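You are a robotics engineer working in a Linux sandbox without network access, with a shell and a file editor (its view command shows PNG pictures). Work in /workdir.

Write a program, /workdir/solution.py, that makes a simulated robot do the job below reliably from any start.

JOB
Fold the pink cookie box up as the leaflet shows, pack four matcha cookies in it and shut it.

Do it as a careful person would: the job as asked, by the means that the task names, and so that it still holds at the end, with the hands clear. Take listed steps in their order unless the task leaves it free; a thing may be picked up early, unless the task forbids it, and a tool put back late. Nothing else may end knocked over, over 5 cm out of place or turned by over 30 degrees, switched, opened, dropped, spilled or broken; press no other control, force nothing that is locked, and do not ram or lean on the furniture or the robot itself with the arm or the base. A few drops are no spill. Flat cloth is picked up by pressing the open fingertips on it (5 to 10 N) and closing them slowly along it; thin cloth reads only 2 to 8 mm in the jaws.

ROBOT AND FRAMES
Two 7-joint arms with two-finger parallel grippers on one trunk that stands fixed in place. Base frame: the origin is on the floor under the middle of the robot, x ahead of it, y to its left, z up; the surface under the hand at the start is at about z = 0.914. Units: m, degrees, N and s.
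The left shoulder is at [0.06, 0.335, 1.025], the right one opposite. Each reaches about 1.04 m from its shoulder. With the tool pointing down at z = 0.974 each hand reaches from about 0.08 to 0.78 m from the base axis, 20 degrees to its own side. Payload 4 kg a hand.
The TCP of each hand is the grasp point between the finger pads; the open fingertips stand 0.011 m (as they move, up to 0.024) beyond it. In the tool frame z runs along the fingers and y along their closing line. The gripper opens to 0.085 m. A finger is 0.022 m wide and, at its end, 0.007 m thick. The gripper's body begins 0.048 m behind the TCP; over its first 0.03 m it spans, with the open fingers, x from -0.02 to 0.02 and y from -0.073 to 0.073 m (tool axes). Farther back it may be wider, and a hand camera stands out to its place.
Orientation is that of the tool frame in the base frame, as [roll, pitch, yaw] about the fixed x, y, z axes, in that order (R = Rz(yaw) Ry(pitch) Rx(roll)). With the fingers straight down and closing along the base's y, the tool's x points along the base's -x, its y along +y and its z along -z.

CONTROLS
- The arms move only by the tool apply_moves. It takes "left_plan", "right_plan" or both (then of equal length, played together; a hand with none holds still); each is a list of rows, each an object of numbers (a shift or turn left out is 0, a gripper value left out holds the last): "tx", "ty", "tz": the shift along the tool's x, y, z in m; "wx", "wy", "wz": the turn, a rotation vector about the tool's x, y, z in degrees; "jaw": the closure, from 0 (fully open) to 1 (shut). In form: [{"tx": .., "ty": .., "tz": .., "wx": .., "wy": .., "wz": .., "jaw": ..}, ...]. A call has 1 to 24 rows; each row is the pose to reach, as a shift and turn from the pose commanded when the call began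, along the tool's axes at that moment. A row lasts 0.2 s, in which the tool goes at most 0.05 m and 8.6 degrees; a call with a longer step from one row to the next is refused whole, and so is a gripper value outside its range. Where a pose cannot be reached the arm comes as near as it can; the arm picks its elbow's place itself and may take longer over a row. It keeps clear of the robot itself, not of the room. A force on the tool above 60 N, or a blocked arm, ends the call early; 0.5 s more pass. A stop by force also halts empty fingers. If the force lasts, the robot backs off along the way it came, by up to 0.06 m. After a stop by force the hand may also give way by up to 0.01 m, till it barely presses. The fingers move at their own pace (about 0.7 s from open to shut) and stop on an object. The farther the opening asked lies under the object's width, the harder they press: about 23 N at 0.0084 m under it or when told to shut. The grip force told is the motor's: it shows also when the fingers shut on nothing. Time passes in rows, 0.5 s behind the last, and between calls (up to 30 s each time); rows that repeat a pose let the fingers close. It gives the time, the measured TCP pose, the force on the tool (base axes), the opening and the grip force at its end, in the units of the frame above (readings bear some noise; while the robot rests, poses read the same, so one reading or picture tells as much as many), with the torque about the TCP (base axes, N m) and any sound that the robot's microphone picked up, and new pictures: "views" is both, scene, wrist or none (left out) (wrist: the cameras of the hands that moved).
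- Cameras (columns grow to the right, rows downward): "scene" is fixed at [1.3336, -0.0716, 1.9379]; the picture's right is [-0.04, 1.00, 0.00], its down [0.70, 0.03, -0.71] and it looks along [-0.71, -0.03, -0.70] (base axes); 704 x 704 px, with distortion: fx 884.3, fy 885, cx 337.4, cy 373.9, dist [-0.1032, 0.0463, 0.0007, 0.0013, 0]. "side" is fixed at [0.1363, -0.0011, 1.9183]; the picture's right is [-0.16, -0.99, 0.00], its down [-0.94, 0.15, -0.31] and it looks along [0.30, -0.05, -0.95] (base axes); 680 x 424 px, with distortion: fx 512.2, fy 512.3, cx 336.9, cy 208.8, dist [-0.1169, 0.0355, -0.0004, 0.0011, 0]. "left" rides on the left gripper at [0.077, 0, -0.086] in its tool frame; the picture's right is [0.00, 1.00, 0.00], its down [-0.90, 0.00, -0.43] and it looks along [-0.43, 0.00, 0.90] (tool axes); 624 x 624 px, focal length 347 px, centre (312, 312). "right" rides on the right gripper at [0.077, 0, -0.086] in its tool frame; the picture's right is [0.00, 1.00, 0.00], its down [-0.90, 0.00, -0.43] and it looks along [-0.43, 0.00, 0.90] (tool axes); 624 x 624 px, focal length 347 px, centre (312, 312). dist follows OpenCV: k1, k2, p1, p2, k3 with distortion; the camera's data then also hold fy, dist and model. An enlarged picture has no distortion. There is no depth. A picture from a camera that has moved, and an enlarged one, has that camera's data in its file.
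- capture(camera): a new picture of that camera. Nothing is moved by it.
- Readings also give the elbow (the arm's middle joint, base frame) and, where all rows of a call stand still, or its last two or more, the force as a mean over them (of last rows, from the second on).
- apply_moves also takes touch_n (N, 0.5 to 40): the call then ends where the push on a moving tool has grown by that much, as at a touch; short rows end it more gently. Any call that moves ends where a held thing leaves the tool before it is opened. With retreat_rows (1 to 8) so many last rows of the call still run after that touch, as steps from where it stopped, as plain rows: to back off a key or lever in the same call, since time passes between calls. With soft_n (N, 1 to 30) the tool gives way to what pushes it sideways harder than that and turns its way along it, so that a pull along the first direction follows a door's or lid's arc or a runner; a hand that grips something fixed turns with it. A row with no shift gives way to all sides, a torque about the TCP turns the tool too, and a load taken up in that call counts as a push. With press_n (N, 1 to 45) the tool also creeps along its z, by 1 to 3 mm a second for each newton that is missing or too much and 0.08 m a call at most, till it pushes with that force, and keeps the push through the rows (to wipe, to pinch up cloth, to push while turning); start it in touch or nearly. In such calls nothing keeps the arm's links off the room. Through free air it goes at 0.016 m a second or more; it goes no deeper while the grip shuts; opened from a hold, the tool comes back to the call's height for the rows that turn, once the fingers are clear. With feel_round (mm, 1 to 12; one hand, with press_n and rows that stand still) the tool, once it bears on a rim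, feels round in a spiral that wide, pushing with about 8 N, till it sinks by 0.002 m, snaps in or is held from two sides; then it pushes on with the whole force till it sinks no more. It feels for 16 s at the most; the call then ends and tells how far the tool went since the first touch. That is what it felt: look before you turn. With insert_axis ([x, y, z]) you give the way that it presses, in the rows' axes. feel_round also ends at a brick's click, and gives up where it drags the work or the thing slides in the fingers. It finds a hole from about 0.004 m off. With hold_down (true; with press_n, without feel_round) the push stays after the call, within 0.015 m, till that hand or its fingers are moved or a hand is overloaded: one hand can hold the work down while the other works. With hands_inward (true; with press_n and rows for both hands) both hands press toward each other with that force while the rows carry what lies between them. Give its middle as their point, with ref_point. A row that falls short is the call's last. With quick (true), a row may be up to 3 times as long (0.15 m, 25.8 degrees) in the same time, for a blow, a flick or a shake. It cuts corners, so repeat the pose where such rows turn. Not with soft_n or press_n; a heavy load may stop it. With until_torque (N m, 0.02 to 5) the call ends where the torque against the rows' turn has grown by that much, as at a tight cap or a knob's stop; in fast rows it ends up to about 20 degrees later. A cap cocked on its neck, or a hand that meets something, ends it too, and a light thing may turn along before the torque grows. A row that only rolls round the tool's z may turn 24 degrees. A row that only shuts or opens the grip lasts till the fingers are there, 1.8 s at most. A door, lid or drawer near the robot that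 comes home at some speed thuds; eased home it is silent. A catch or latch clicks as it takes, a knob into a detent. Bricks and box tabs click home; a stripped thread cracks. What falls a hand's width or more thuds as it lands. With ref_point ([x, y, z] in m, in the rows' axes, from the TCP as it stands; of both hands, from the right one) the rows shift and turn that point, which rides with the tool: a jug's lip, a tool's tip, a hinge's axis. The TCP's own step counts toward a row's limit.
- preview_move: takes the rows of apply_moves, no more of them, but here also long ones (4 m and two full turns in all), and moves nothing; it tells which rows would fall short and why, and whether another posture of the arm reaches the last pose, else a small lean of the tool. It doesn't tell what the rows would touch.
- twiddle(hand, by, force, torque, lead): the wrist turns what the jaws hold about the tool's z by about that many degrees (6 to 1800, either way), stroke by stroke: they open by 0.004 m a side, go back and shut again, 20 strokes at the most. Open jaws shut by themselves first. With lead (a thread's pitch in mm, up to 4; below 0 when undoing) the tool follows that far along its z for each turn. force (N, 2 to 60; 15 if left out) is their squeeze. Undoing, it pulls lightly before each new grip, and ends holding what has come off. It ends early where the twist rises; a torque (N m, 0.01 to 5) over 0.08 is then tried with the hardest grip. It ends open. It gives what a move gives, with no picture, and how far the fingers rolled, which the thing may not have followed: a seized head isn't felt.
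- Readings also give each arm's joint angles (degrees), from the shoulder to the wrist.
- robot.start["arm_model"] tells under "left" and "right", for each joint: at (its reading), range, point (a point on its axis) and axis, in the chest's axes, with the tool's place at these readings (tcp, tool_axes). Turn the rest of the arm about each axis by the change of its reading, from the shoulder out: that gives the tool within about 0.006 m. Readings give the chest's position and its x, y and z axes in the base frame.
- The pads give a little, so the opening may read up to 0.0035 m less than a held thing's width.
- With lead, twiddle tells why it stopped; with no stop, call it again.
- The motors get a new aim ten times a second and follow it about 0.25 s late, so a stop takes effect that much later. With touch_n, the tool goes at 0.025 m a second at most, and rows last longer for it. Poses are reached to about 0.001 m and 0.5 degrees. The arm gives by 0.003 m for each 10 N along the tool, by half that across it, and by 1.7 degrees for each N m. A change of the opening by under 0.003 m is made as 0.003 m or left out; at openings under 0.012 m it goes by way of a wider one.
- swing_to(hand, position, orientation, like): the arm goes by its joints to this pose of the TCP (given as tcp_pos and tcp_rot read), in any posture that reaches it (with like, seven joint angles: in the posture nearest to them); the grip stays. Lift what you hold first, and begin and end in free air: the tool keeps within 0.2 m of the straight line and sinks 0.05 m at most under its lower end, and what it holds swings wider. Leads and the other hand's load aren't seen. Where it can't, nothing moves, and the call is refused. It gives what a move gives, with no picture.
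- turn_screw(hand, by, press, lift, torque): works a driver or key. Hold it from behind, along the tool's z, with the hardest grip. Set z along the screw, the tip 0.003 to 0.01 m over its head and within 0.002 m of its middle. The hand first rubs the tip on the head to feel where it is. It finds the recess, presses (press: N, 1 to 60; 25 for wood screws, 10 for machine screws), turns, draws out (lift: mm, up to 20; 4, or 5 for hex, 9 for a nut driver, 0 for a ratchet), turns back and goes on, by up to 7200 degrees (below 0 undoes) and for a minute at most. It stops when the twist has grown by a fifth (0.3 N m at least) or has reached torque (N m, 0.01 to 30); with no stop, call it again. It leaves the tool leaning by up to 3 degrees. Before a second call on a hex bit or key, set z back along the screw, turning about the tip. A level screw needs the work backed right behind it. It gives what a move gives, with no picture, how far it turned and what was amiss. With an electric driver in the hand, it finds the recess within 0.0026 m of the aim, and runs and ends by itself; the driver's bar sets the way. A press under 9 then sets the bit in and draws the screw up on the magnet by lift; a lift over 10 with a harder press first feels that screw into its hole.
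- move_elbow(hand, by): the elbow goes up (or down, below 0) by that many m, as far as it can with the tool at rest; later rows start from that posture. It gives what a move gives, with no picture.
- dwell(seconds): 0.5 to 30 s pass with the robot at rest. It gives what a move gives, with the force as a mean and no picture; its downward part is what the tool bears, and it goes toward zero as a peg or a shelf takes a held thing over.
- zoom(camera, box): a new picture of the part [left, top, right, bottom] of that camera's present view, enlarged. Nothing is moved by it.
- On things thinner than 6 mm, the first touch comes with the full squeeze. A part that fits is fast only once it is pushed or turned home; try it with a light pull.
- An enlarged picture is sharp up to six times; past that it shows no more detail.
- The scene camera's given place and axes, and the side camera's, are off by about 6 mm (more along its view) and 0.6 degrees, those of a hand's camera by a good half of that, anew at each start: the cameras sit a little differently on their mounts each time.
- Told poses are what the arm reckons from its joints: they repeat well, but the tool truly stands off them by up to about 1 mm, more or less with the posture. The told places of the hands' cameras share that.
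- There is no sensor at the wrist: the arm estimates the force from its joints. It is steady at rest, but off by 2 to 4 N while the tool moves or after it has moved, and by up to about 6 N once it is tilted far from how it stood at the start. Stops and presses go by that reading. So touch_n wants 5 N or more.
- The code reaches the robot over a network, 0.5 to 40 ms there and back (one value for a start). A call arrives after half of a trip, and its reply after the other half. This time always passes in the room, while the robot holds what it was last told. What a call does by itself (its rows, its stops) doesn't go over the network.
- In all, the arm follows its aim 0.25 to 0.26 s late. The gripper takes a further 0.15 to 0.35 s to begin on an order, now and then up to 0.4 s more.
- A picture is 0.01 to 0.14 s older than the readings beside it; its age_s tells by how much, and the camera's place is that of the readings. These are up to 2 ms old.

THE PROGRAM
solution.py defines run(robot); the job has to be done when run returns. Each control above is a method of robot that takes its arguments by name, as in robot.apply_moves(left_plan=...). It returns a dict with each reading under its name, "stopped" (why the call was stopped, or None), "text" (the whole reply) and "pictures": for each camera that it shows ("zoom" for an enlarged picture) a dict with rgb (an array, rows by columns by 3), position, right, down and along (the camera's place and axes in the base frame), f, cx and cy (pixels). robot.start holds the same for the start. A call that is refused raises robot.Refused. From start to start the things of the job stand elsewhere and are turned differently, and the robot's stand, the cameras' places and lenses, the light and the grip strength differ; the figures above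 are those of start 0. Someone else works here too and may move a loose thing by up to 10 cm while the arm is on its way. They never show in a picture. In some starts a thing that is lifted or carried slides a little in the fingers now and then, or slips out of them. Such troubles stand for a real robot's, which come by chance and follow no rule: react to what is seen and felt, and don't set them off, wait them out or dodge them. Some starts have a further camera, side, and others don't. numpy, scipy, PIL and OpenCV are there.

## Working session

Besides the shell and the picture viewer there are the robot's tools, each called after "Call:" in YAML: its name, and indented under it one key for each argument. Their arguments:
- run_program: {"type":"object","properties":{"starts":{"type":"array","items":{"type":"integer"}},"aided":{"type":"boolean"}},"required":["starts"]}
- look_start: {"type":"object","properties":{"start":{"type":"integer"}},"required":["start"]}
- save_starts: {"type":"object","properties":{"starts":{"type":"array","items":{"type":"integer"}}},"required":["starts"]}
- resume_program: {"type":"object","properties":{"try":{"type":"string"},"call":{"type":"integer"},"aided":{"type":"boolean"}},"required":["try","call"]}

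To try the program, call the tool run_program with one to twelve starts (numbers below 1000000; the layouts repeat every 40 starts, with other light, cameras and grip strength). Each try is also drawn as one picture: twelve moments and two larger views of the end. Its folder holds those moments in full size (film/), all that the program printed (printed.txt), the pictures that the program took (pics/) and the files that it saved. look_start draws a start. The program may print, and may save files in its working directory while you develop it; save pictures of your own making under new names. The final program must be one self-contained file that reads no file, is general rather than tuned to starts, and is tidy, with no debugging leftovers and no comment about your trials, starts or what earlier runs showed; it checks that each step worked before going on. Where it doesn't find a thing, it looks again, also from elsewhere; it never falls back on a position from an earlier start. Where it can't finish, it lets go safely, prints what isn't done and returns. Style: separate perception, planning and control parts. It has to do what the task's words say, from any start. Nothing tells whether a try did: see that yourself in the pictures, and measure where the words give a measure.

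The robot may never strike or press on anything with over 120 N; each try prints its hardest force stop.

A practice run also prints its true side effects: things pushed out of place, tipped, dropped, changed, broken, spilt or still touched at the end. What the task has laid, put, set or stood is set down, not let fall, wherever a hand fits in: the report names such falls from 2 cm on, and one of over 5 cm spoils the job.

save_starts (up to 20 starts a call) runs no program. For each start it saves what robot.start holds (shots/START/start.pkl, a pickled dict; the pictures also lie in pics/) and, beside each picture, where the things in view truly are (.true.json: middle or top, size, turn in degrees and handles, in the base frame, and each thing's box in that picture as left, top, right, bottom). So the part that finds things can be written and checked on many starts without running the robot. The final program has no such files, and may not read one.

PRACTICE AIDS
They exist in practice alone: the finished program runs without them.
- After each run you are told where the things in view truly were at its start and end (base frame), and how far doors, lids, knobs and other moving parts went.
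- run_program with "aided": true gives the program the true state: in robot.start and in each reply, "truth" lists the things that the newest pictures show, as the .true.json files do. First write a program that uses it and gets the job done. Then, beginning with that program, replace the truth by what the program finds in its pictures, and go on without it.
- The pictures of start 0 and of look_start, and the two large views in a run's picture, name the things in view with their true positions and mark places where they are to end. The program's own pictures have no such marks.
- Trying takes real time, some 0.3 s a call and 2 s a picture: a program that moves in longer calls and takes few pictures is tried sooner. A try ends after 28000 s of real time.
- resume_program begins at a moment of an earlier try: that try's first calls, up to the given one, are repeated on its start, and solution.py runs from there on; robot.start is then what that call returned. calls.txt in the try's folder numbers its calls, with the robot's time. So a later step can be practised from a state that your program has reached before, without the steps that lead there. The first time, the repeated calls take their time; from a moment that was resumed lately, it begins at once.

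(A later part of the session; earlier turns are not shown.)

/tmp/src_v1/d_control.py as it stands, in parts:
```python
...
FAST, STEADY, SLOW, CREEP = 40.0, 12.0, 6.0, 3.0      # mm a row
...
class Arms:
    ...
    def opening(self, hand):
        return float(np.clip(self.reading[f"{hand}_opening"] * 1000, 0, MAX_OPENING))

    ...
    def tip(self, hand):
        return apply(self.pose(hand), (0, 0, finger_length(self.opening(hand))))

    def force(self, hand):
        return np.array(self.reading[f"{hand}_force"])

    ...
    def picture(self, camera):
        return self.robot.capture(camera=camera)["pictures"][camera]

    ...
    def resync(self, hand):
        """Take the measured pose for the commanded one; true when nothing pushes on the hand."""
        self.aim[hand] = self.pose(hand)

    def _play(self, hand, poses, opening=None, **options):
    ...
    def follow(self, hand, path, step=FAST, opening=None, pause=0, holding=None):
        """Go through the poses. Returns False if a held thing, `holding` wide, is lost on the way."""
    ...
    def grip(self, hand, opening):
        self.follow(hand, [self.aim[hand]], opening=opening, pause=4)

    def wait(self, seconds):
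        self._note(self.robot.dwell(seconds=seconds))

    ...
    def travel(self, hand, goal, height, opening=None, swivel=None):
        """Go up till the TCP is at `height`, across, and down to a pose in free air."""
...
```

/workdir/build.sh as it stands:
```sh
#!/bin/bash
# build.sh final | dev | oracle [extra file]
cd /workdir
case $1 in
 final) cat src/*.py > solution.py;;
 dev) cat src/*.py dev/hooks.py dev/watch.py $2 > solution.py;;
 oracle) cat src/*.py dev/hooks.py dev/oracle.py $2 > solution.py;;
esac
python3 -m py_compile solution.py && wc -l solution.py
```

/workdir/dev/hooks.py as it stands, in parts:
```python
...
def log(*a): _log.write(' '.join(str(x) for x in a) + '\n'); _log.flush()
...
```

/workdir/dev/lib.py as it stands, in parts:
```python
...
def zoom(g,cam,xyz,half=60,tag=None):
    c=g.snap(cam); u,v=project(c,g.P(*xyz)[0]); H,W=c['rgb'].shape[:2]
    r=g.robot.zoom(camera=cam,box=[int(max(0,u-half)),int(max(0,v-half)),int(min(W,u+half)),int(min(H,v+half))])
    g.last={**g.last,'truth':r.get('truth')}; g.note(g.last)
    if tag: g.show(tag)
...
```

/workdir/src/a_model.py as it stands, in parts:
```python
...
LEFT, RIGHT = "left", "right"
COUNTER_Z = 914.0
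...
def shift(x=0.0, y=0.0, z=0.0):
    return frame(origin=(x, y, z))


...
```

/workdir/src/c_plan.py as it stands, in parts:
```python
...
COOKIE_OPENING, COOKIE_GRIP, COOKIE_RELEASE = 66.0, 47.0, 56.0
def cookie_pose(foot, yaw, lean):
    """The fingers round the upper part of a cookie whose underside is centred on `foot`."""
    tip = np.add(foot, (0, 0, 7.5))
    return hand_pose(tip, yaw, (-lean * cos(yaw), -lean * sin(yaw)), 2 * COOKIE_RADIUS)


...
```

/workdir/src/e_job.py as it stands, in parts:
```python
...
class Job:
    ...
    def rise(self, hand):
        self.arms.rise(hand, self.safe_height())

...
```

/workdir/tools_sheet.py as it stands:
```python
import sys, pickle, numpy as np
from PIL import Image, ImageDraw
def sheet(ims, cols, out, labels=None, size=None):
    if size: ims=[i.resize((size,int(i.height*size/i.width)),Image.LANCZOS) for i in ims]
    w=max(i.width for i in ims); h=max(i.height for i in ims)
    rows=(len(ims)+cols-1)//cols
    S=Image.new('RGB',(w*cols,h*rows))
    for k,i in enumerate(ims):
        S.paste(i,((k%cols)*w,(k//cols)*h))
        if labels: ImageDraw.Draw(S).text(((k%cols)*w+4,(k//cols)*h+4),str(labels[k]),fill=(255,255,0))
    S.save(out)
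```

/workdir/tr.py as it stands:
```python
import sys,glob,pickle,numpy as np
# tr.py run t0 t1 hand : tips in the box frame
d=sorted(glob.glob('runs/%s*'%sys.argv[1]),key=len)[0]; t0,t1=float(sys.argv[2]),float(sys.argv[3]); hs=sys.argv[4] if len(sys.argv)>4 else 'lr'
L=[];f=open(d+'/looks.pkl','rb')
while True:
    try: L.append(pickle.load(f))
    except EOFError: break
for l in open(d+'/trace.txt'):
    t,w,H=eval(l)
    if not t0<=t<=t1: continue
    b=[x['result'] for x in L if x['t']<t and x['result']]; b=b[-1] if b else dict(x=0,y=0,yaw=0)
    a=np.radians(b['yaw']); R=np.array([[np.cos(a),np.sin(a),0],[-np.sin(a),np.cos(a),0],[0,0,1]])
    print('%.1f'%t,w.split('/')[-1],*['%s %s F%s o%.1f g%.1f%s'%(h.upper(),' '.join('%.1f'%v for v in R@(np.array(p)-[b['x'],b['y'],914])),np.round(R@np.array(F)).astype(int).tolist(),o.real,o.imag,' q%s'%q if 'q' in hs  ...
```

```bash
cd /workdir && python3 tr.py 046_start9 583 597 lq; python3 tr.py 047_start9 575 625 lq | cut -c1-110
```

```text
583.4 pick_cookie L 163.8 176.7 10.8 F[1, 2, 0] o66.3 g0.0 q[25, 34, -4, 81, -1, 55, 17]
585.4 pick_cookie L 164.1 176.4 8.9 F[1, 1, 0] o56.1 g0.0 q[25, 34, -4, 81, -1, 55, 17]
586.1 pick_cookie L 164.1 176.2 7.4 F[1, 1, 0] o47.2 g0.0 q[25, 34, -4, 81, -1, 55, 17]
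588.0 pack_cookies L 163.9 176.4 9.1 F[1, 2, 0] o56.4 g0.0 q[25, 34, -4, 81, -1, 55, 17]
590.3 rise L 163.9 175.7 203.5 F[-1, -1, 0] o56.4 g0.0 q[26, 30, -4, 51, -1, 89, 16]
593.1 pick_cookie L 163.2 177.3 66.0 F[1, -1, -1] o66.3 g0.0 q[25, 31, -4, 75, -1, 64, 17]
594.9 pick_cookie L 163.4 177.0 11.0 F[1, 0, -1] o66.3 g0.0 q[24, 34, -5, 81, -1, 55, 17]
596.8 pick_cookie L 163.9 176.5 7.0 F[1, 0, -1] o47.2 g0.0 q[24, 34, -5, 81, -1, 55, 17]
578.3  L 163.9 176.4 66.1 F[0, -1, -1] o66.3 g0.1 q[23, 40, -13, 58, 8, 83, -34]
579.9  L 164.3 176.1 11.2 F[1, 1, 0] o66.3 g0.1 q[23, 42, -13, 65, 9, 74, -35]
582.0  L 163.7 176.0 7.8 F[1, 0, 2] o49.2 g8.0 q[23, 42, -13, 65, 9, 74, -35]
583.5  L 163.7 176.0 7.8 F[1, 0, 2] o49.2 g8.1 q[23, 42, -13, 65, 9, 74, -35]
585.4  L 163.7 176.0 10.1 F[1, 0, 2] o60.4 g0.0 q[23, 42, -13, 65, 9, 74, -35]
586.3  L 163.1 176.2 62.2 F[0, -2, -1] o60.4 g0.1 q[24, 40, -13, 59, 8, 82, -35]
588.4  L 163.0 176.4 67.2 F[0, -1, -2] o66.3 g0.1 q[13, 34, -27, 74, 14, 65, 6]
590.1  L 163.0 176.2 67.6 F[0, -1, 0] o66.3 g0.0 q[26, 31, -3, 74, -1, 64, 17]
591.6  L 163.4 177.5 10.5 F[1, 0, 1] o66.3 g0.1 q[25, 34, -4, 81, -1, 55, 17]
593.5  L 163.8 176.9 6.8 F[1, 0, 1] o48.5 g6.6 q[25, 34, -4, 81, -1, 55, 17]
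595.0  L 163.8 176.9 6.8 F[1, -1, 1] o48.5 g6.2 q[25, 34, -4, 81, -1, 55, 17]
596.7  L 163.5 177.2 9.1 F[1, 0, 1] o59.7 g0.1 q[25, 34, -4, 81, -1, 55, 17]
597.6  L 163.2 177.5 61.6 F[2, 0, -4] o59.7 g0.1 q[25, 31, -4, 75, -1, 63, 17]
601.1  L 163.1 176.2 65.4 F[1, 1, -2] o65.7 g0.1 q[47, 38, 22, 64, -2, 77, -74]
602.9  L 162.9 176.6 65.1 F[1, -1, 0] o65.7 g0.0 q[35, 37, -2, 64, 13, 78, -84]
604.4  L 163.8 175.4 10.4 F[1, 1, 1] o65.7 g0.0 q[35, 40, -2, 69, 13, 70, -85]
606.5  L 164.1 175.9 8.1 F[0, 2, 0] o49.2 g6.6 q[35, 40, -2, 69, 13, 70, -85]
608.0  L 164.1 176.0 8.1 F[0, 2, 1] o49.2 g6.7 q[35, 40, -2, 69, 13, 70, -85]
609.9  L 163.5 176.4 9.9 F[0, 0, 0] o60.4 g0.1 q[35, 40, -2, 69, 13, 70, -85]
610.9  L 163.3 176.4 62.4 F[2, 0, -1] o60.4 g0.1 q[35, 38, -2, 63, 12, 78, -83]
614.0  L 162.1 176.5 66.0 F[0, -1, -1] o66.3 g0.1 q[20, 22, -17, 96, 22, 38, -29]
615.3  L 161.7 177.0 66.0 F[0, -1, -2] o66.3 g0.1 q[30, 21, -3, 96, 12, 36, -21]
616.8  L 163.0 176.4 11.0 F[0, 0, -1] o66.3 g0.1 q[32, 26, -2, 102, 14, 27, -24]
618.7  L 164.6 175.9 7.6 F[0, 0, -2] o48.8 g4.9 q[32, 26, -2, 102, 14, 27, -24]
620.2  L 164.6 175.8 7.6 F[0, 0, -2] o48.8 g5.3 q[32, 26, -2, 102, 14, 27, -24]
622.1  L 163.7 176.2 9.7 F[0, 0, -2] o60.4 g0.1 q[32, 26, -2, 102, 14, 27, -24]
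623.0  L 163.4 177.1 63.2 F[0, -2, -1] o60.4 g0.1 q[30, 22, -4, 96, 12, 36, -21]
```

```bash
cd /workdir && sed -n 306,320p runs/046_start9/calls.txt; python3 resume.py 046_start9 586.1 - oracle <<'E'
A = job.arms
def show(tag):
    p = A.picture(LEFT)
    log(tag, A.opening(LEFT), A.reading['left_grip_force'], np.round(A.tip(LEFT), 1), A.reading['stopped'], [(t['centre'], t['size'], t['tilt'], t['yaw']) for t in p['truth'] if 'matcha' in t['name'] and abs(t['centre'][0] - .564) < .03])
log({k: v for k, v in robot.start.items() if k in ('text',)})
show('start'); A.wait(1); show('wait')
A.follow(LEFT, [shift(z=8) @ A.aim[LEFT]], step=SLOW); show('up')
A.follow(LEFT, [shift(z=-8) @ A.aim[LEFT]], step=SLOW); show('down')
for o in (47, 45, 47):
    A.grip(LEFT, 58); A.grip(LEFT, o); show(o); A.wait(1); show('wait')
    A.follow(LEFT, [shift(z=8) @ A.aim[LEFT]], step=SLOW); show('up')
    A.follow(LEFT, [shift(z=-8) @ A.aim[LEFT]], step=SLOW); show('down')
A.grip(LEFT, 60); A.rise(LEFT, COUNTER_Z + 80); show('end')
E
```

```text
306 575.2 s capture
307 575.2 s capture
308 576.2 s apply_moves
309 580.1 s apply_moves
310 581.6 s swing_to
311 581.6 s capture
312 583.4 s apply_moves
313 585.4 s apply_moves
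314 586.1 s apply_moves
315 588.0 s apply_moves
316 590.3 s apply_moves
317 590.3 s capture
318 590.3 s capture
319 593.1 s apply_moves
320 593.1 s capture
1416 solution.py
046_start9 314 ['314', '586.1', 's', 'apply_moves']
```

Call:
resume_program:
  try: "046_start9"
  call: 314
  aided: true

```text
start 9: the program ran to its end; ended at 615 s after 38 calls; force stops 0; side effects: cookie broken; picture: runs/048_start9/film.png
truly, at the start (base frame, m): pink cookie box middle [0.465, -0.21, 0.915], turned 170.0 degrees; matcha cookie middle [0.564, 0.045, 0.923], turned 114.0 degrees; pink cookie box inside top [0.464, -0.212, 0.917], turned 170.0 degrees; matcha cookie middle [0.306, 0.033, 0.923], turned -62.0 degrees; matcha cookie middle [0.476, 0.022, 0.923], turned 50.0 degrees; matcha cookie middle [0.398, 0.042, 0.923], turned -9.0 degrees; pink cookie box right front ear middle [0.382, -0.087, 0.915], turned to -0.0 degrees (shut 90.0, open 0.0); pink cookie box inner wall middle [0.492, -0.049, 0.915], turned to 0.0 degrees (shut 90.0, open 0.0); pink cookie box right back ear middle [0.347, -0.298, 0.915], turned to 0.0 degrees (shut 90.0, open 0.0); pink cookie box right side middle [0.364, -0.193, 0.915], turned to -0.0 degrees (shut 90.0, open 0.0); pink cookie box wall top middle [0.487, -0.077, 0.915], turned to -0.0 degrees (shut 90.0, open 0.0); pink cookie box back wall middle [0.447, -0.315, 0.915], turned to -0.0 degrees (shut 90.0, open 0.0); pink cookie box front wall middle [0.482, -0.105, 0.915], turned to -0.0 degrees (shut 90.0, open 0.0); pink cookie box right lid wing middle [0.339, -0.404, 0.915], turned to 0.0 degrees (shut 90.0, open 0.0); pink cookie box lid middle [0.43, -0.416, 0.915], turned to 0.0 degrees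 (shut 90.0, open 0.0); pink cookie box left back ear middle [0.547, -0.332, 0.915], turned to 0.0 degrees (shut 90.0, open 0.0)
truly, at the end (base frame, m): pink cookie box middle [0.401, -0.132, 0.915], turned -180.0 degrees; matcha cookie middle [0.565, 0.045, 0.923], turned 114.0 degrees; pink cookie box inside top [0.401, -0.134, 0.917], turned -180.0 degrees; matcha cookie middle [0.306, 0.033, 0.923], turned -62.0 degrees; matcha cookie middle [0.476, 0.022, 0.923], turned 50.0 degrees; matcha cookie middle [0.398, 0.042, 0.923], turned -9.0 degrees; pink cookie box lid flap middle [0.403, -0.364, 1.066], turned to 65.7 degrees (shut 90.0, open 0.0); white rose middle [0.669, 0.349, 0.93], turned -99.0 degrees; pink cookie box left front ear middle [0.448, -0.053, 0.941], turned to 89.6 degrees (shut 90.0, open 0.0); white rose middle [0.652, 0.386, 0.93], turned -103.0 degrees; white rose middle [0.715, 0.35, 0.93], turned -92.0 degrees; pink cookie box right lid wing middle [0.333, -0.301, 1.014], turned to 97.6 degrees (shut 90.0, open 0.0); pink cookie box wall top middle [0.401, -0.054, 0.965], turned to 91.1 degrees (shut 90.0, open 0.0); pink cookie box front wall middle [0.401, -0.05, 0.941], turned to 89.4 degrees (shut 90.0, open 0.0); white rose middle [0.694, 0.373, 0.93], turned -96.0 degrees; pink cookie box inner wall middle [0.401, -0.057, 0.941], turned to 88.1 degrees (shut 90.0, open 0.0)
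truly, parts that move: pink cookie box right front ear turns from 90 (shut) to 0 (open) degrees: -0 at the start, -0 to -0 on the way, -0 at the end; pink cookie box inner wall turns from 90 (shut) to 0 (open) degrees: 0 at the start, 0 to 88.1 on the way, 88.1 at the end; pink cookie box right back ear turns from 90 (shut) to 0 (open) degrees: 0 at the start, 0 to 89.5 on the way, 89.5 at the end; pink cookie box right side turns from 90 (shut) to 0 (open) degrees: -0 at the start, -0 to 89.5 on the way, 89.5 at the end; pink cookie box wall top turns from 90 (shut) to 0 (open) degrees: -0 at the start, -0 to 91.1 on the way, 91.1 at the end; pink cookie box back wall turns from 90 (shut) to 0 (open) degrees: -0 at the start, -0 to 40.1 on the way, 40.1 at the end; pink cookie box front wall turns from 90 (shut) to 0 (open) degrees: -0 at the start, -0 to 89.4 on the way, 89.4 at the end; pink cookie box right lid wing turns from 90 (shut) to 0 (open) degrees: 0 at the start, 0 to 97.6 on the way, 97.6 at the end
```

```bash
cd /workdir && cat runs/048_start9/log.txt; cat runs/048_start9/printed.txt
```

```text
{'text': "time_s: 586.1\nleft_tcp_pos: [0.5614, 0.0479, 0.942]\nleft_tcp_rot: [-179.8, -10.9, -45.1]\nleft_force: [1.3, 1.5, -0.4]\nleft_ft_torque: [-0.24, 0.14, -0.08]\nleft_opening: 0.0472\nleft_grip_force: 0.0\nleft_joint angles: [25.4, 33.7, -3.7, 80.7, -1.1, 55.2, 17.4]\nleft_elbow: [0.2731, 0.2352, 1.375]\nright_tcp_pos: [0.3397, -0.4122, 1.1682]\nright_tcp_rot: [-179.8, 0.2, 50.0]\nright_force: [-2.2, -0.3, -1.4]\nright_ft_torque: [-0.06, -0.47, 0.06]\nright_opening: 0.0\nright_grip_force: 32.4\nright_joint angles: [3.4, -3.4, 18.4, 87.3, 1.2, 96.2, 65.1]\nright_elbow: [0.037, -0.3368, 1.445]\nleft joints allow a turn about the tool's z of: [200.0, -230.0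]\nchest position: [0.0, 0.0002, 1.0249]\nchest axes: [[1.0, 0.0, 0.0], [0.0, 1.0, 0.0], [0.0, 0.0, 1.0]]"}
start 47.199999999999996 0.0 [564.3  45.1 921.1] None [([0.564, 0.046, 0.923], [0.05, 0.049, 0.018], 0, 114.0)]
wait 47.199999999999996 0.0 [564.3  45.1 921.1] None [([0.564, 0.046, 0.923], [0.05, 0.049, 0.018], 0, 114.0)]
up 47.199999999999996 0.0 [564.3  45.3 929. ] None [([0.564, 0.046, 0.923], [0.05, 0.049, 0.018], 0, 114.0)]
down 47.199999999999996 0.0 [563.6  44.7 920.5] None [([0.564, 0.045, 0.923], [0.05, 0.049, 0.018], 0, 114.0)]
47 47.199999999999996 0.1 [563.6  44.7 920.5] None [([0.564, 0.045, 0.923], [0.05, 0.049, 0.018], 0, 114.0)]
wait 47.199999999999996 0.0 [563.6  44.7 920.5] None [([0.564, 0.045, 0.923], [0.05, 0.049, 0.018], 0, 114.0)]
up 47.199999999999996 0.1 [563.8  44.7 928.9] None [([0.564, 0.045, 0.923], [0.05, 0.049, 0.018], 0, 114.0)]
down 47.199999999999996 0.1 [563.8  44.8 920.8] None [([0.564, 0.045, 0.923], [0.05, 0.049, 0.018], 0, 114.0)]
   ! 601   stopped in row 5 (left hand): the held thing left the tool; the commanded pose is now the measured one
45 45.5 1.4 [564.6  45.3 920.9] None [([0.565, 0.045, 0.923], [0.05, 0.049, 0.018], 0, 114.0)]
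wait 45.5 0.9 [564.5  45.3 920.9] None [([0.565, 0.045, 0.923], [0.05, 0.049, 0.018], 0, 114.0)]
up 45.5 1.2 [564.7  45.2 929.4] None [([0.565, 0.045, 0.932], [0.05, 0.049, 0.018], 0, 114.0)]
down 45.5 1.0 [564.3  45.1 920.7] None [([0.565, 0.045, 0.923], [0.05, 0.049, 0.018], 0, 114.0)]
47 46.9 0.1 [564.2  45.2 920.9] None [([0.565, 0.045, 0.923], [0.05, 0.049, 0.018], 0, 114.0)]
wait 46.9 0.2 [564.2  45.2 920.9] None [([0.565, 0.045, 0.923], [0.05, 0.049, 0.018], 0, 114.0)]
up 46.9 0.1 [564.4  45.2 929. ] None [([0.565, 0.045, 0.923], [0.05, 0.049, 0.018], 0, 114.0)]
down 46.9 0.0 [564.7  44.9 920.9] None [([0.565, 0.045, 0.923], [0.05, 0.049, 0.018], 0, 114.0)]
end 60.699999999999996 0.1 [563.7  45.6 975.7] None [([0.565, 0.045, 0.923], [0.05, 0.049, 0.018], 0, 114.0)]
```

```bash
cd /workdir && python3 tr.py 048_start9 596 604 l; python3 resume.py 046_start9 583.4 - oracle <<'E'
A = job.arms
def show(tag):
    log(tag, '%.1f' % A.reading['time_s'], A.opening(LEFT), A.reading['left_grip_force'], np.round(A.tip(LEFT), 1), A.reading['stopped'], A.reading.get('heard'))
show('start')
A._play(LEFT, [A.aim[LEFT]] * 5, 47); show('grip'); log(A.reading['text'].split('\n')[:3], A.reading['text'].split('\n')[-3:])
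for i in range(3): A.wait(.5); show('wait')
p = robot.zoom(camera='left', box=[150, 200, 474, 524])['pictures']['zoom']; cv2.imwrite('z0.png', p['rgb'][..., ::-1])
for o in (56, 52, 49, 46): A._play(LEFT, [A.aim[LEFT]], o); show(o); A.wait(1); show('wait')
A.grip(LEFT, 60); A.rise(LEFT, COUNTER_Z + 80); show('end')
E
```

```text
596.6  L 163.6 176.0 6.8 F[0, 0, 1] o47.2 g0.1
598.3  L 163.3 176.4 9.0 F[0, 0, 1] o58.4 g0.0
600.9  L 163.3 176.3 8.5 F[0, 0, 1] o54.8 g0.1
601.6  L 164.4 176.5 6.9 F[1, -1, 0] o45.5 g1.4
603.1  L 164.3 176.5 6.9 F[1, -1, 0] o45.5 g0.9
1412 solution.py
046_start9 312 ['312', '583.4', 's', 'apply_moves']
```

Call:
resume_program:
  try: "046_start9"
  call: 312
  aided: true

```text
start 9: the program ran to its end; ended at 602 s after 15 calls; force stops 0; side effects: none; picture: runs/049_start9/film.png
truly, at the start (base frame, m): pink cookie box middle [0.465, -0.21, 0.915], turned 170.0 degrees; matcha cookie middle [0.564, 0.045, 0.923], turned 114.0 degrees; pink cookie box inside top [0.464, -0.212, 0.917], turned 170.0 degrees; matcha cookie middle [0.306, 0.033, 0.923], turned -62.0 degrees; matcha cookie middle [0.476, 0.022, 0.923], turned 50.0 degrees; matcha cookie middle [0.398, 0.042, 0.923], turned -9.0 degrees; pink cookie box right front ear middle [0.382, -0.087, 0.915], turned to -0.0 degrees (shut 90.0, open 0.0); pink cookie box inner wall middle [0.492, -0.049, 0.915], turned to 0.0 degrees (shut 90.0, open 0.0); pink cookie box right back ear middle [0.347, -0.298, 0.915], turned to 0.0 degrees (shut 90.0, open 0.0); pink cookie box right side middle [0.364, -0.193, 0.915], turned to -0.0 degrees (shut 90.0, open 0.0); pink cookie box wall top middle [0.487, -0.077, 0.915], turned to -0.0 degrees (shut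 90.0, open 0.0); pink cookie box back wall middle [0.447, -0.315, 0.915], turned to -0.0 degrees (shut 90.0, open 0.0); pink cookie box front wall middle [0.482, -0.105, 0.915], turned to -0.0 degrees (shut 90.0, open 0.0); pink cookie box right lid wing middle [0.339, -0.404, 0.915], turned to 0.0 degrees (shut 90.0, open 0.0); pink cookie box lid middle [0.43, -0.416, 0.915], turned to 0.0 degrees (shut 90.0, open 0.0); pink cookie box left back ear middle [0.547, -0.332, 0.915], turned to 0.0 degrees (shut 90.0, open 0.0)
truly, at the end (base frame, m): pink cookie box middle [0.401, -0.132, 0.915], turned -180.0 degrees; matcha cookie middle [0.564, 0.046, 0.923], turned 114.0 degrees; pink cookie box inside top [0.401, -0.134, 0.917], turned -180.0 degrees; matcha cookie middle [0.306, 0.033, 0.923], turned -62.0 degrees; matcha cookie middle [0.476, 0.022, 0.923], turned 50.0 degrees; matcha cookie middle [0.398, 0.042, 0.923], turned -9.0 degrees; pink cookie box lid flap middle [0.403, -0.364, 1.066], turned to 65.7 degrees (shut 90.0, open 0.0); white rose middle [0.669, 0.349, 0.93], turned -99.0 degrees; white rose middle [0.652, 0.386, 0.93], turned -103.0 degrees; white rose middle [0.715, 0.35, 0.93], turned -92.0 degrees; pink cookie box right lid wing middle [0.333, -0.301, 1.014], turned to 97.6 degrees (shut 90.0, open 0.0); pink cookie box wall top middle [0.401, -0.054, 0.965], turned to 91.1 degrees (shut 90.0, open 0.0); pink cookie box front wall middle [0.401, -0.05, 0.941], turned to 89.4 degrees (shut 90.0, open 0.0); white rose middle [0.694, 0.373, 0.93], turned -96.0 degrees; pink cookie box inner wall middle [0.401, -0.057, 0.941], turned to 88.1 degrees (shut 90.0, open 0.0); pink cookie box left side middle [0.478, -0.132, 0.941], turned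 to 89.5 degrees (shut 90.0, open 0.0)
truly, parts that move: pink cookie box right front ear turns from 90 (shut) to 0 (open) degrees: -0 at the start, -0 to -0 on the way, -0 at the end; pink cookie box inner wall turns from 90 (shut) to 0 (open) degrees: 0 at the start, 0 to 88.1 on the way, 88.1 at the end; pink cookie box right back ear turns from 90 (shut) to 0 (open) degrees: 0 at the start, 0 to 89.5 on the way, 89.5 at the end; pink cookie box right side turns from 90 (shut) to 0 (open) degrees: -0 at the start, -0 to 89.5 on the way, 89.5 at the end; pink cookie box wall top turns from 90 (shut) to 0 (open) degrees: -0 at the start, -0 to 91.1 on the way, 91.1 at the end; pink cookie box back wall turns from 90 (shut) to 0 (open) degrees: -0 at the start, -0 to 40.1 on the way, 40.1 at the end; pink cookie box front wall turns from 90 (shut) to 0 (open) degrees: -0 at the start, -0 to 89.4 on the way, 89.4 at the end; pink cookie box right lid wing turns from 90 (shut) to 0 (open) degrees: 0 at the start, 0 to 97.6 on the way, 97.6 at the end
```

```bash
cd /workdir && cat runs/049_start9/log.txt; cat runs/049_start9/printed.txt
```

```text
start 583.4 66.3 0.0 [563.8  45.6 924.6] None None
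   ! 585   stopped in row 5 (left hand): the held thing left the tool; the commanded pose is now the measured one
grip 585.4 56.099999999999994 0.1 [564.1  45.3 922.7] stopped in row 5 (left hand): the held thing left the tool; the commanded pose is now the measured one None
['time_s: 585.4', 'left_tcp_pos: [0.5614, 0.0479, 0.9419]', 'left_tcp_rot: [-179.8, -10.9, -45.1]'] ['chest position: [0.0, 0.0002, 1.0249]', 'chest axes: [[1.0, 0.0, 0.0], [0.0, 1.0, 0.0], [0.0, 0.0, 1.0]]', 'stopped in row 5 (left hand): the held thing left the tool; the commanded pose is now the measured one']
wait 586.4 47.199999999999996 0.1 [564.3  45.  921.2] None None
wait 587.4 47.199999999999996 0.1 [564.3  45.  921.2] None None
wait 588.4 47.199999999999996 0.1 [564.3  45.  921.2] None None
56 589.6 56.4 0.1 [564.1  45.2 922.9] None None
wait 591.1 56.4 0.1 [564.1  45.2 922.9] None None
52 592.0 52.5 0.1 [564.2  45.1 922.2] None None
wait 593.5 52.5 0.1 [564.2  45.1 922.2] None None
49 594.7 49.2 0.0 [564.3  45.1 921.6] None None
wait 596.2 49.2 0.0 [564.2  45.1 921.6] None None
46 597.4 46.9 1.9 [564.3  45.  921.2] None None
wait 598.9 46.9 1.5 [564.3  45.  921.2] None None
end 601.7 60.699999999999996 0.2 [564.   45.7 976.4] None None
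```

View /workdir/runs/049_start9/z0.png

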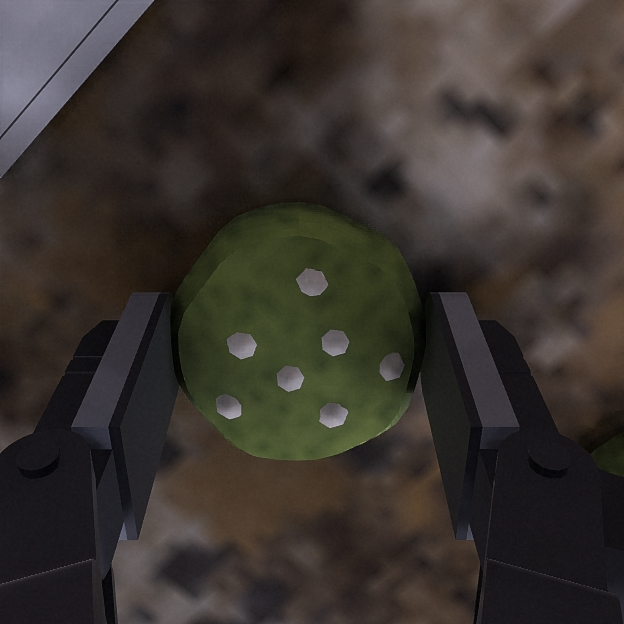

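```bash
cd /workdir && python3 resume.py 046_start9 583.4 - oracle <<'E'
A = job.arms
def show(tag):
    log(tag, '%.1f' % A.reading['time_s'], A.opening(LEFT), A.reading['left_grip_force'], np.round(A.tip(LEFT), 1), np.round(A.force(LEFT), 1), A.reading['stopped'], A.reading.get('heard'))
show('start')
A._play(LEFT, [shift(z=.3) @ A.aim[LEFT]], 47); show('grip')
for i in range(14):
    r = robot.zoom(camera='left', box=[180, 230, 444, 494]); p = r['pictures']['zoom']; cv2.imwrite('z%02d.png' % i, p['rgb'][..., ::-1])
    log(i, r.get('time_s'), r.get('left_opening'), r.get('left_grip_force'), p.get('age_s'), [(t['centre'], t['size'], t['tilt']) for t in r.get('truth') or [] if 'matcha' in t['name'] and abs(t['centre'][0] - .564) < .03])
    time.sleep(.12)
A.wait(.5); show('wait')
A.grip(LEFT, 60); A.rise(LEFT, COUNTER_Z + 80); show('end')
E
```

```text
1414 solution.py
046_start9 312 ['312', '583.4', 's', 'apply_moves']
```

Call:
resume_program:
  try: "046_start9"
  call: 312
  aided: true

```text
start 9: the program ran to its end; ended at 591 s after 18 calls; force stops 0; side effects: none; picture: runs/050_start9/film.png
truly, at the start (base frame, m): pink cookie box middle [0.465, -0.21, 0.915], turned 170.0 degrees; matcha cookie middle [0.564, 0.045, 0.923], turned 114.0 degrees; pink cookie box inside top [0.464, -0.212, 0.917], turned 170.0 degrees; matcha cookie middle [0.306, 0.033, 0.923], turned -62.0 degrees; matcha cookie middle [0.476, 0.022, 0.923], turned 50.0 degrees; matcha cookie middle [0.398, 0.042, 0.923], turned -9.0 degrees; pink cookie box right front ear middle [0.382, -0.087, 0.915], turned to -0.0 degrees (shut 90.0, open 0.0); pink cookie box inner wall middle [0.492, -0.049, 0.915], turned to 0.0 degrees (shut 90.0, open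 0.0); pink cookie box right back ear middle [0.347, -0.298, 0.915], turned to 0.0 degrees (shut 90.0, open 0.0); pink cookie box right side middle [0.364, -0.193, 0.915], turned to -0.0 degrees (shut 90.0, open 0.0); pink cookie box wall top middle [0.487, -0.077, 0.915], turned to -0.0 degrees (shut 90.0, open 0.0); pink cookie box back wall middle [0.447, -0.315, 0.915], turned to -0.0 degrees (shut 90.0, open 0.0); pink cookie box front wall middle [0.482, -0.105, 0.915], turned to -0.0 degrees (shut 90.0, open 0.0); pink cookie box right lid wing middle [0.339, -0.404, 0.915], turned to 0.0 degrees (shut 90.0, open 0.0); pink cookie box lid middle [0.43, -0.416, 0.915], turned to 0.0 degrees (shut 90.0, open 0.0); pink cookie box left back ear middle [0.547, -0.332, 0.915], turned to 0.0 degrees (shut 90.0, open 0.0)
truly, at the end (base frame, m): pink cookie box middle [0.401, -0.132, 0.915], turned -180.0 degrees; matcha cookie middle [0.564, 0.046, 0.923], turned 114.0 degrees; pink cookie box inside top [0.401, -0.134, 0.917], turned -180.0 degrees; matcha cookie middle [0.306, 0.033, 0.923], turned -62.0 degrees; matcha cookie middle [0.476, 0.022, 0.923], turned 50.0 degrees; matcha cookie middle [0.398, 0.042, 0.923], turned -9.0 degrees; pink cookie box lid flap middle [0.403, -0.364, 1.066], turned to 65.7 degrees (shut 90.0, open 0.0); white rose middle [0.669, 0.349, 0.93], turned -99.0 degrees; pink cookie box left front ear middle [0.448, -0.053, 0.941], turned to 89.6 degrees (shut 90.0, open 0.0); white rose middle [0.652, 0.386, 0.93], turned -103.0 degrees; white rose middle [0.715, 0.35, 0.93], turned -92.0 degrees; pink cookie box right lid wing middle [0.333, -0.301, 1.014], turned to 97.6 degrees (shut 90.0, open 0.0); pink cookie box wall top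 middle [0.401, -0.054, 0.965], turned to 91.1 degrees (shut 90.0, open 0.0); pink cookie box front wall middle [0.401, -0.05, 0.941], turned to 89.4 degrees (shut 90.0, open 0.0); white rose middle [0.694, 0.373, 0.93], turned -96.0 degrees; pink cookie box inner wall middle [0.401, -0.057, 0.941], turned to 88.1 degrees (shut 90.0, open 0.0)
truly, parts that move: pink cookie box right front ear turns from 90 (shut) to 0 (open) degrees: -0 at the start, -0 to -0 on the way, -0 at the end; pink cookie box inner wall turns from 90 (shut) to 0 (open) degrees: 0 at the start, 0 to 88.1 on the way, 88.1 at the end; pink cookie box right back ear turns from 90 (shut) to 0 (open) degrees: 0 at the start, 0 to 0 on the way, 0 at the end; pink cookie box right side turns from 90 (shut) to 0 (open) degrees: -0 at the start, -0 to -0 on the way, -0 at the end; pink cookie box wall top turns from 90 (shut) to 0 (open) degrees: -0 at the start, -0 to 91.1 on the way, 91.1 at the end; pink cookie box back wall turns from 90 (shut) to 0 (open) degrees: -0 at the start, -0 to -0 on the way, -0 at the end; pink cookie box front wall turns from 90 (shut) to 0 (open) degrees: -0 at the start, -0 to 89.4 on the way, 89.4 at the end; pink cookie box right lid wing turns from 90 (shut) to 0 (open) degrees: 0 at the start, 0 to 97.6 on the way, 97.6 at the end
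```

```bash
cd /workdir && cat runs/050_start9/log.txt; cat runs/050_start9/printed.txt; python3 - <<'E'
import sys; sys.path.insert(0,'.')
from tools_sheet import *
import glob
sheet([Image.open(f).resize((250,250)) for f in sorted(glob.glob('runs/050_start9/z*.png'))],5,'v/a.png',list(range(14)))
E
```

```text
start 583.4 66.3 0.0 [563.8  45.6 924.6] [ 1.3  1.6 -0.3] None None
   ! 585   stopped in row 1 (left hand): the held thing left the tool; the commanded pose is now the measured one
grip 585.4 56.099999999999994 0.0 [564.1  45.3 922.7] [ 1.3  1.6 -0.3] stopped in row 1 (left hand): the held thing left the tool; the commanded pose is now the measured one None
0 None None None 0.026 [([0.564, 0.046, 0.923], [0.05, 0.049, 0.018], 0)]
1 None None None 0.029 [([0.564, 0.046, 0.923], [0.05, 0.049, 0.018], 0)]
2 None None None 0.022 [([0.564, 0.046, 0.923], [0.05, 0.049, 0.018], 0)]
3 None None None 0.049 [([0.564, 0.046, 0.923], [0.05, 0.049, 0.018], 0)]
4 None None None 0.032 [([0.564, 0.046, 0.923], [0.05, 0.049, 0.018], 0)]
5 None None None 0.049 [([0.564, 0.046, 0.923], [0.05, 0.049, 0.018], 0)]
6 None None None 0.042 [([0.564, 0.046, 0.923], [0.05, 0.049, 0.018], 0)]
7 None None None 0.025 [([0.564, 0.046, 0.923], [0.05, 0.049, 0.018], 0)]
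8 None None None 0.042 [([0.564, 0.046, 0.923], [0.05, 0.049, 0.018], 0)]
9 None None None 0.035 [([0.564, 0.046, 0.923], [0.05, 0.049, 0.018], 0)]
10 None None None 0.028 [([0.564, 0.046, 0.923], [0.05, 0.049, 0.018], 0)]
11 None None None 0.045 [([0.564, 0.046, 0.923], [0.05, 0.049, 0.018], 0)]
12 None None None 0.028 [([0.564, 0.046, 0.923], [0.05, 0.049, 0.018], 0)]
13 None None None 0.021 [([0.564, 0.046, 0.923], [0.05, 0.049, 0.018], 0)]
wait 588.6 47.199999999999996 0.1 [564.3  45.  921.2] [ 1.2  1.5 -0.3] None None
end 591.4 60.400000000000006 0.1 [563.6  45.9 976.4] [ 0.7 -0.8 -2.5] None None
```

View /workdir/v/a.png

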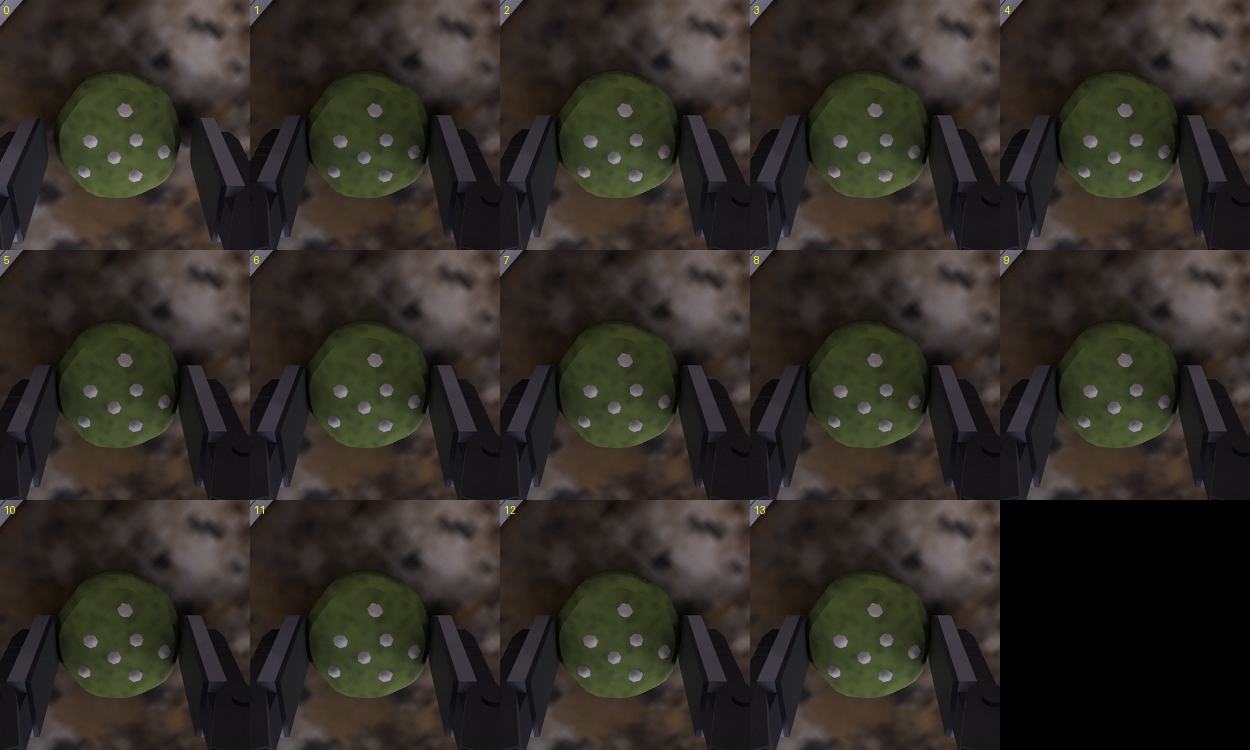

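```bash
cd /workdir && python3 resume.py 046_start9 583.4 - oracle <<'E'
A = job.arms
def ask(o):
    t = A.reading['time_s']; A._play(LEFT, [A.aim[LEFT]], o); s = '%g>%.1f/%.1fN(%.1fs)' % (o, A.opening(LEFT), A.reading['left_grip_force'], A.reading['time_s'] - t)
    if A.reading['stopped']: A.resync(LEFT); A.wait(1); s += '!>%.1f/%.1f' % (A.opening(LEFT), A.reading['left_grip_force'])
    return s + (A.reading.get('heard') or '')
def stepwise(last):
    out = []
    for o in np.arange(50, last - .1, -1): ask(o + 3.5); out.append(ask(o))
    ask(60); return out
def fast(os):
    out = []
    for o in os: ask(66); out.append(ask(o))
    ask(60); return out
log('first', *stepwise(46)); log('fast', *fast([49, 48, 47, 46]))
for k, c in enumerate(e.cookies):
    for yaw, lean in ((180, 0), (135, -11), (210, 11)):
        g = cookie_pose(c, yaw, lean)
        A.travel(LEFT, shift(z=40) @ g, COUNTER_Z + 70, COOKIE_OPENING)
        A.follow(LEFT, [g], step=STEADY)
        if k % 2: log(k, yaw, lean, 'fast', *fast([49, 48, 47, 46, 45]))
        else: log(k, yaw, lean, 'step', *stepwise(45))
        A.rise(LEFT, COUNTER_Z + 70)
E
```

```text
1425 solution.py
046_start9 312 ['312', '583.4', 's', 'apply_moves']
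```

Call:
resume_program:
  try: "046_start9"
  call: 312
  aided: true

```text
start 9: the program ran to its end; ended at 837 s after 206 calls; force stops 0; side effects: cookie broken; picture: runs/051_start9/film.png
truly, at the start (base frame, m): pink cookie box middle [0.465, -0.21, 0.915], turned 170.0 degrees; matcha cookie middle [0.564, 0.045, 0.923], turned 114.0 degrees; pink cookie box inside top [0.464, -0.212, 0.917], turned 170.0 degrees; matcha cookie middle [0.306, 0.033, 0.923], turned -62.0 degrees; matcha cookie middle [0.476, 0.022, 0.923], turned 50.0 degrees; matcha cookie middle [0.398, 0.042, 0.923], turned -9.0 degrees; pink cookie box right front ear middle [0.382, -0.087, 0.915], turned to -0.0 degrees (shut 90.0, open 0.0); pink cookie box inner wall middle [0.492, -0.049, 0.915], turned to 0.0 degrees (shut 90.0, open 0.0); pink cookie box right back ear middle [0.347, -0.298, 0.915], turned to 0.0 degrees (shut 90.0, open 0.0); pink cookie box right side middle [0.364, -0.193, 0.915], turned to -0.0 degrees (shut 90.0, open 0.0); pink cookie box wall top middle [0.487, -0.077, 0.915], turned to -0.0 degrees (shut 90.0, open 0.0); pink cookie box back wall middle [0.447, -0.315, 0.915], turned to -0.0 degrees (shut 90.0, open 0.0); pink cookie box front wall middle [0.482, -0.105, 0.915], turned to -0.0 degrees (shut 90.0, open 0.0); pink cookie box right lid wing middle [0.339, -0.404, 0.915], turned to 0.0 degrees (shut 90.0, open 0.0); pink cookie box lid middle [0.43, -0.416, 0.915], turned to 0.0 degrees (shut 90.0, open 0.0); pink cookie box left back ear middle [0.547, -0.332, 0.915], turned to 0.0 degrees (shut 90.0, open 0.0)
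truly, at the end (base frame, m): pink cookie box middle [0.401, -0.132, 0.915], turned -180.0 degrees; matcha cookie middle [0.564, 0.046, 0.923], turned 114.0 degrees; pink cookie box inside top [0.401, -0.134, 0.917], turned -180.0 degrees; matcha cookie middle [0.306, 0.033, 0.923], turned -62.0 degrees; matcha cookie middle [0.476, 0.022, 0.923], turned 50.0 degrees; matcha cookie middle [0.398, 0.042, 0.923], turned -9.0 degrees; pink cookie box wall top middle [0.401, -0.054, 0.965], turned to 91.1 degrees (shut 90.0, open 0.0); pink cookie box front wall middle [0.401, -0.05, 0.941], turned to 89.4 degrees (shut 90.0, open 0.0); pink cookie box inner wall middle [0.401, -0.057, 0.941], turned to 88.1 degrees (shut 90.0, open 0.0); pink cookie box left front ear middle [0.448, -0.053, 0.941], turned to 89.6 degrees (shut 90.0, open 0.0); pink cookie box lid flap middle [0.403, -0.364, 1.066], turned to 65.7 degrees (shut 90.0, open 0.0); pink cookie box right lid wing middle [0.333, -0.301, 1.014], turned to 97.6 degrees (shut 90.0, open 0.0); pink cookie box left side middle [0.478, -0.132, 0.941], turned to 89.5 degrees (shut 90.0, open 0.0); pink cookie box right side middle [0.325, -0.133, 0.941], turned to 89.5 degrees (shut 90.0, open 0.0); pink cookie box lid middle [0.403, -0.311, 0.997], turned to -0.2 degrees (shut 90.0, open 0.0); pink cookie box left lid wing middle [0.472, -0.301, 1.014], turned to 96.3 degrees (shut 90.0, open 0.0)
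truly, parts that move: pink cookie box right front ear turns from 90 (shut) to 0 (open) degrees: -0 at the start, -0 to -0 on the way, -0 at the end; pink cookie box inner wall turns from 90 (shut) to 0 (open) degrees: 0 at the start, 0 to 88.1 on the way, 88.1 at the end; pink cookie box right back ear turns from 90 (shut) to 0 (open) degrees: 0 at the start, 0 to 0 on the way, 0 at the end; pink cookie box right side turns from 90 (shut) to 0 (open) degrees: -0 at the start, -0 to 89.5 on the way, 89.5 at the end; pink cookie box wall top turns from 90 (shut) to 0 (open) degrees: -0 at the start, -0 to 91.1 on the way, 91.1 at the end; pink cookie box back wall turns from 90 (shut) to 0 (open) degrees: -0 at the start, -0 to -0 on the way, -0 at the end; pink cookie box front wall turns from 90 (shut) to 0 (open) degrees: -0 at the start, -0 to 89.4 on the way, 89.4 at the end; pink cookie box right lid wing turns from 90 (shut) to 0 (open) degrees: 0 at the start, 0 to 97.6 on the way, 97.6 at the end
```

```bash
cd /workdir && cat runs/051_start9/log.txt; cat runs/051_start9/printed.txt
```

```text
first 50>50.5/0.1N(1.2s) 49>49.5/0.0N(0.9s) 48>48.8/0.8N(1.1s) 47>48.5/5.0N(0.9s) 46>47.9/9.8N(0.9s)
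fast 49>49.2/0.0N(1.1s) 48>48.8/0.8N(1.3s) 47>48.5/5.4N(1.1s) 46>48.5/6.8N(1.1s)
0 180 0 step 50>50.8/0.1N(1.3s) 49>49.5/2.8N(0.9s) 48>48.8/20.2N(1.1s) 47>45.9/29.7N(1.2s) 46>47.2/3.1N(1.3s) 45>46.9/5.9N(0.9s)
   ! 642   stopped in row 1 (left hand): the held thing left the tool; the commanded pose is now the measured one
0 135 -11 step 50>50.2/0.0N(1.2s) 49>49.2/0.1N(0.9s) 48>47.9/0.1N(1.2s) 47>47.5/0.9N(1.2s) 46>45.9/0.1N(1.9s)!>46.5/0.9 45>45.9/2.8N(1.2s)
0 210 11 step 50>49.5/0.0N(1.2s) 49>48.8/0.1N(1.2s) 48>47.5/0.1N(1.2s) 47>47.2/2.3N(1.2s) 46>47.2/3.4N(1.0s) 45>46.9/8.7N(1.1s)
   ! 685   stopped in row 1 (left hand): the held thing left the tool; the commanded pose is now the measured one
1 180 0 fast 49>50.2/1.7N(1.1s) 48>48.8/23.2N(1.1s) 47>47.5/2.1N(1.1s) 46>45.5/31.4N(1.3s) 45>45.5/2.5N(2.1s)!>45.5/1.5
1 135 -11 fast 49>49.5/0.0N(1.1s) 48>48.5/0.1N(1.1s) 47>47.5/0.1N(1.1s) 46>46.9/0.9N(1.1s) 45>45.9/13.4N(1.1s)
1 210 11 fast 49>49.5/0.0N(1.1s) 48>48.5/0.1N(1.3s) 47>47.5/0.2N(1.1s) 46>46.9/0.3N(1.4s) 45>46.5/4.7N(1.1s)
2 180 0 step 50>49.5/0.1N(1.2s) 49>48.8/0.8N(1.2s) 48>48.8/2.5N(1.2s) 47>48.5/5.1N(2.3s) 46>48.5/6.7N(1.2s) 45>47.9/13.4N(0.9s)
   ! 755   stopped in row 1 (left hand): the held thing left the tool; the commanded pose is now the measured one
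2 135 -11 step 50>50.2/0.0N(1.2s) 49>49.5/1.3N(0.9s) 48>50.5/0.1N(1.8s)!>47.2/0.1 47>47.2/0.0N(1.2s) 46>46.9/0.9N(1.1s) 45>46.9/5.5N(1.1s)
2 210 11 step 50>50.2/0.0N(1.2s) 49>49.2/1.2N(1.2s) 48>49.2/2.9N(0.9s) 47>48.8/5.4N(1.1s) 46>48.8/9.8N(0.8s) 45>48.5/14.1N(1.2s)
3 180 0 fast 49>49.2/0.2N(1.1s) 48>48.5/0.0N(1.3s) 47>48.5/2.3N(1.1s) 46>47.9/5.2N(1.1s) 45>47.9/10.1N(1.1s)
3 135 -11 fast 49>49.5/1.9N(1.3s) 48>49.2/18.0N(1.6s) 47>47.2/1.0N(1.1s) 46>47.2/2.5N(1.1s) 45>46.9/5.3N(1.1s)
3 210 11 fast 49>49.5/1.2N(1.4s) 48>48.8/19.5N(1.1s) 47>47.2/1.8N(1.1s) 46>47.2/2.8N(1.1s) 45>46.9/5.6N(1.1s)
```

```bash
cd /workdir; python3 resume.py 046_start9 583.4 - oracle <<'E'
A = job.arms
def ask(o):
    t = A.reading['time_s']; A._play(LEFT, [A.aim[LEFT]], o); s = '%.1f/%.1f' % (A.opening(LEFT), A.reading['left_grip_force'])
    if A.reading['stopped']: A.resync(LEFT); A.wait(1); s += '!>%.1f/%.1f' % (A.opening(LEFT), A.reading['left_grip_force'])
    return s + (A.reading.get('heard') or '')
A.rise(LEFT, COUNTER_Z + 70)
for k, c in enumerate(e.cookies):
    o = (46, 45.5, 45, 44.5)[k]
    for yaw, lean in ((135, -11), (150, 5), (165, -11), (180, 11), (195, -20), (210, 11), (225, -11)):
        g = cookie_pose(c, yaw, lean)
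        A.follow(LEFT, [shift(z=30) @ A.aim[LEFT], shift(z=30) @ g, g], step=25, opening=62)
        out = []
        for i in range(3):
            out.append(ask(o))
            if i == 1: A.wait(3); out.append('w%.1f/%.1f' % (A.opening(LEFT), A.reading['left_grip_force']))
            ask(60)
        log(k, o, yaw, lean, *out)
E
```

```text
1420 solution.py
046_start9 312 ['312', '583.4', 's', 'apply_moves']
```

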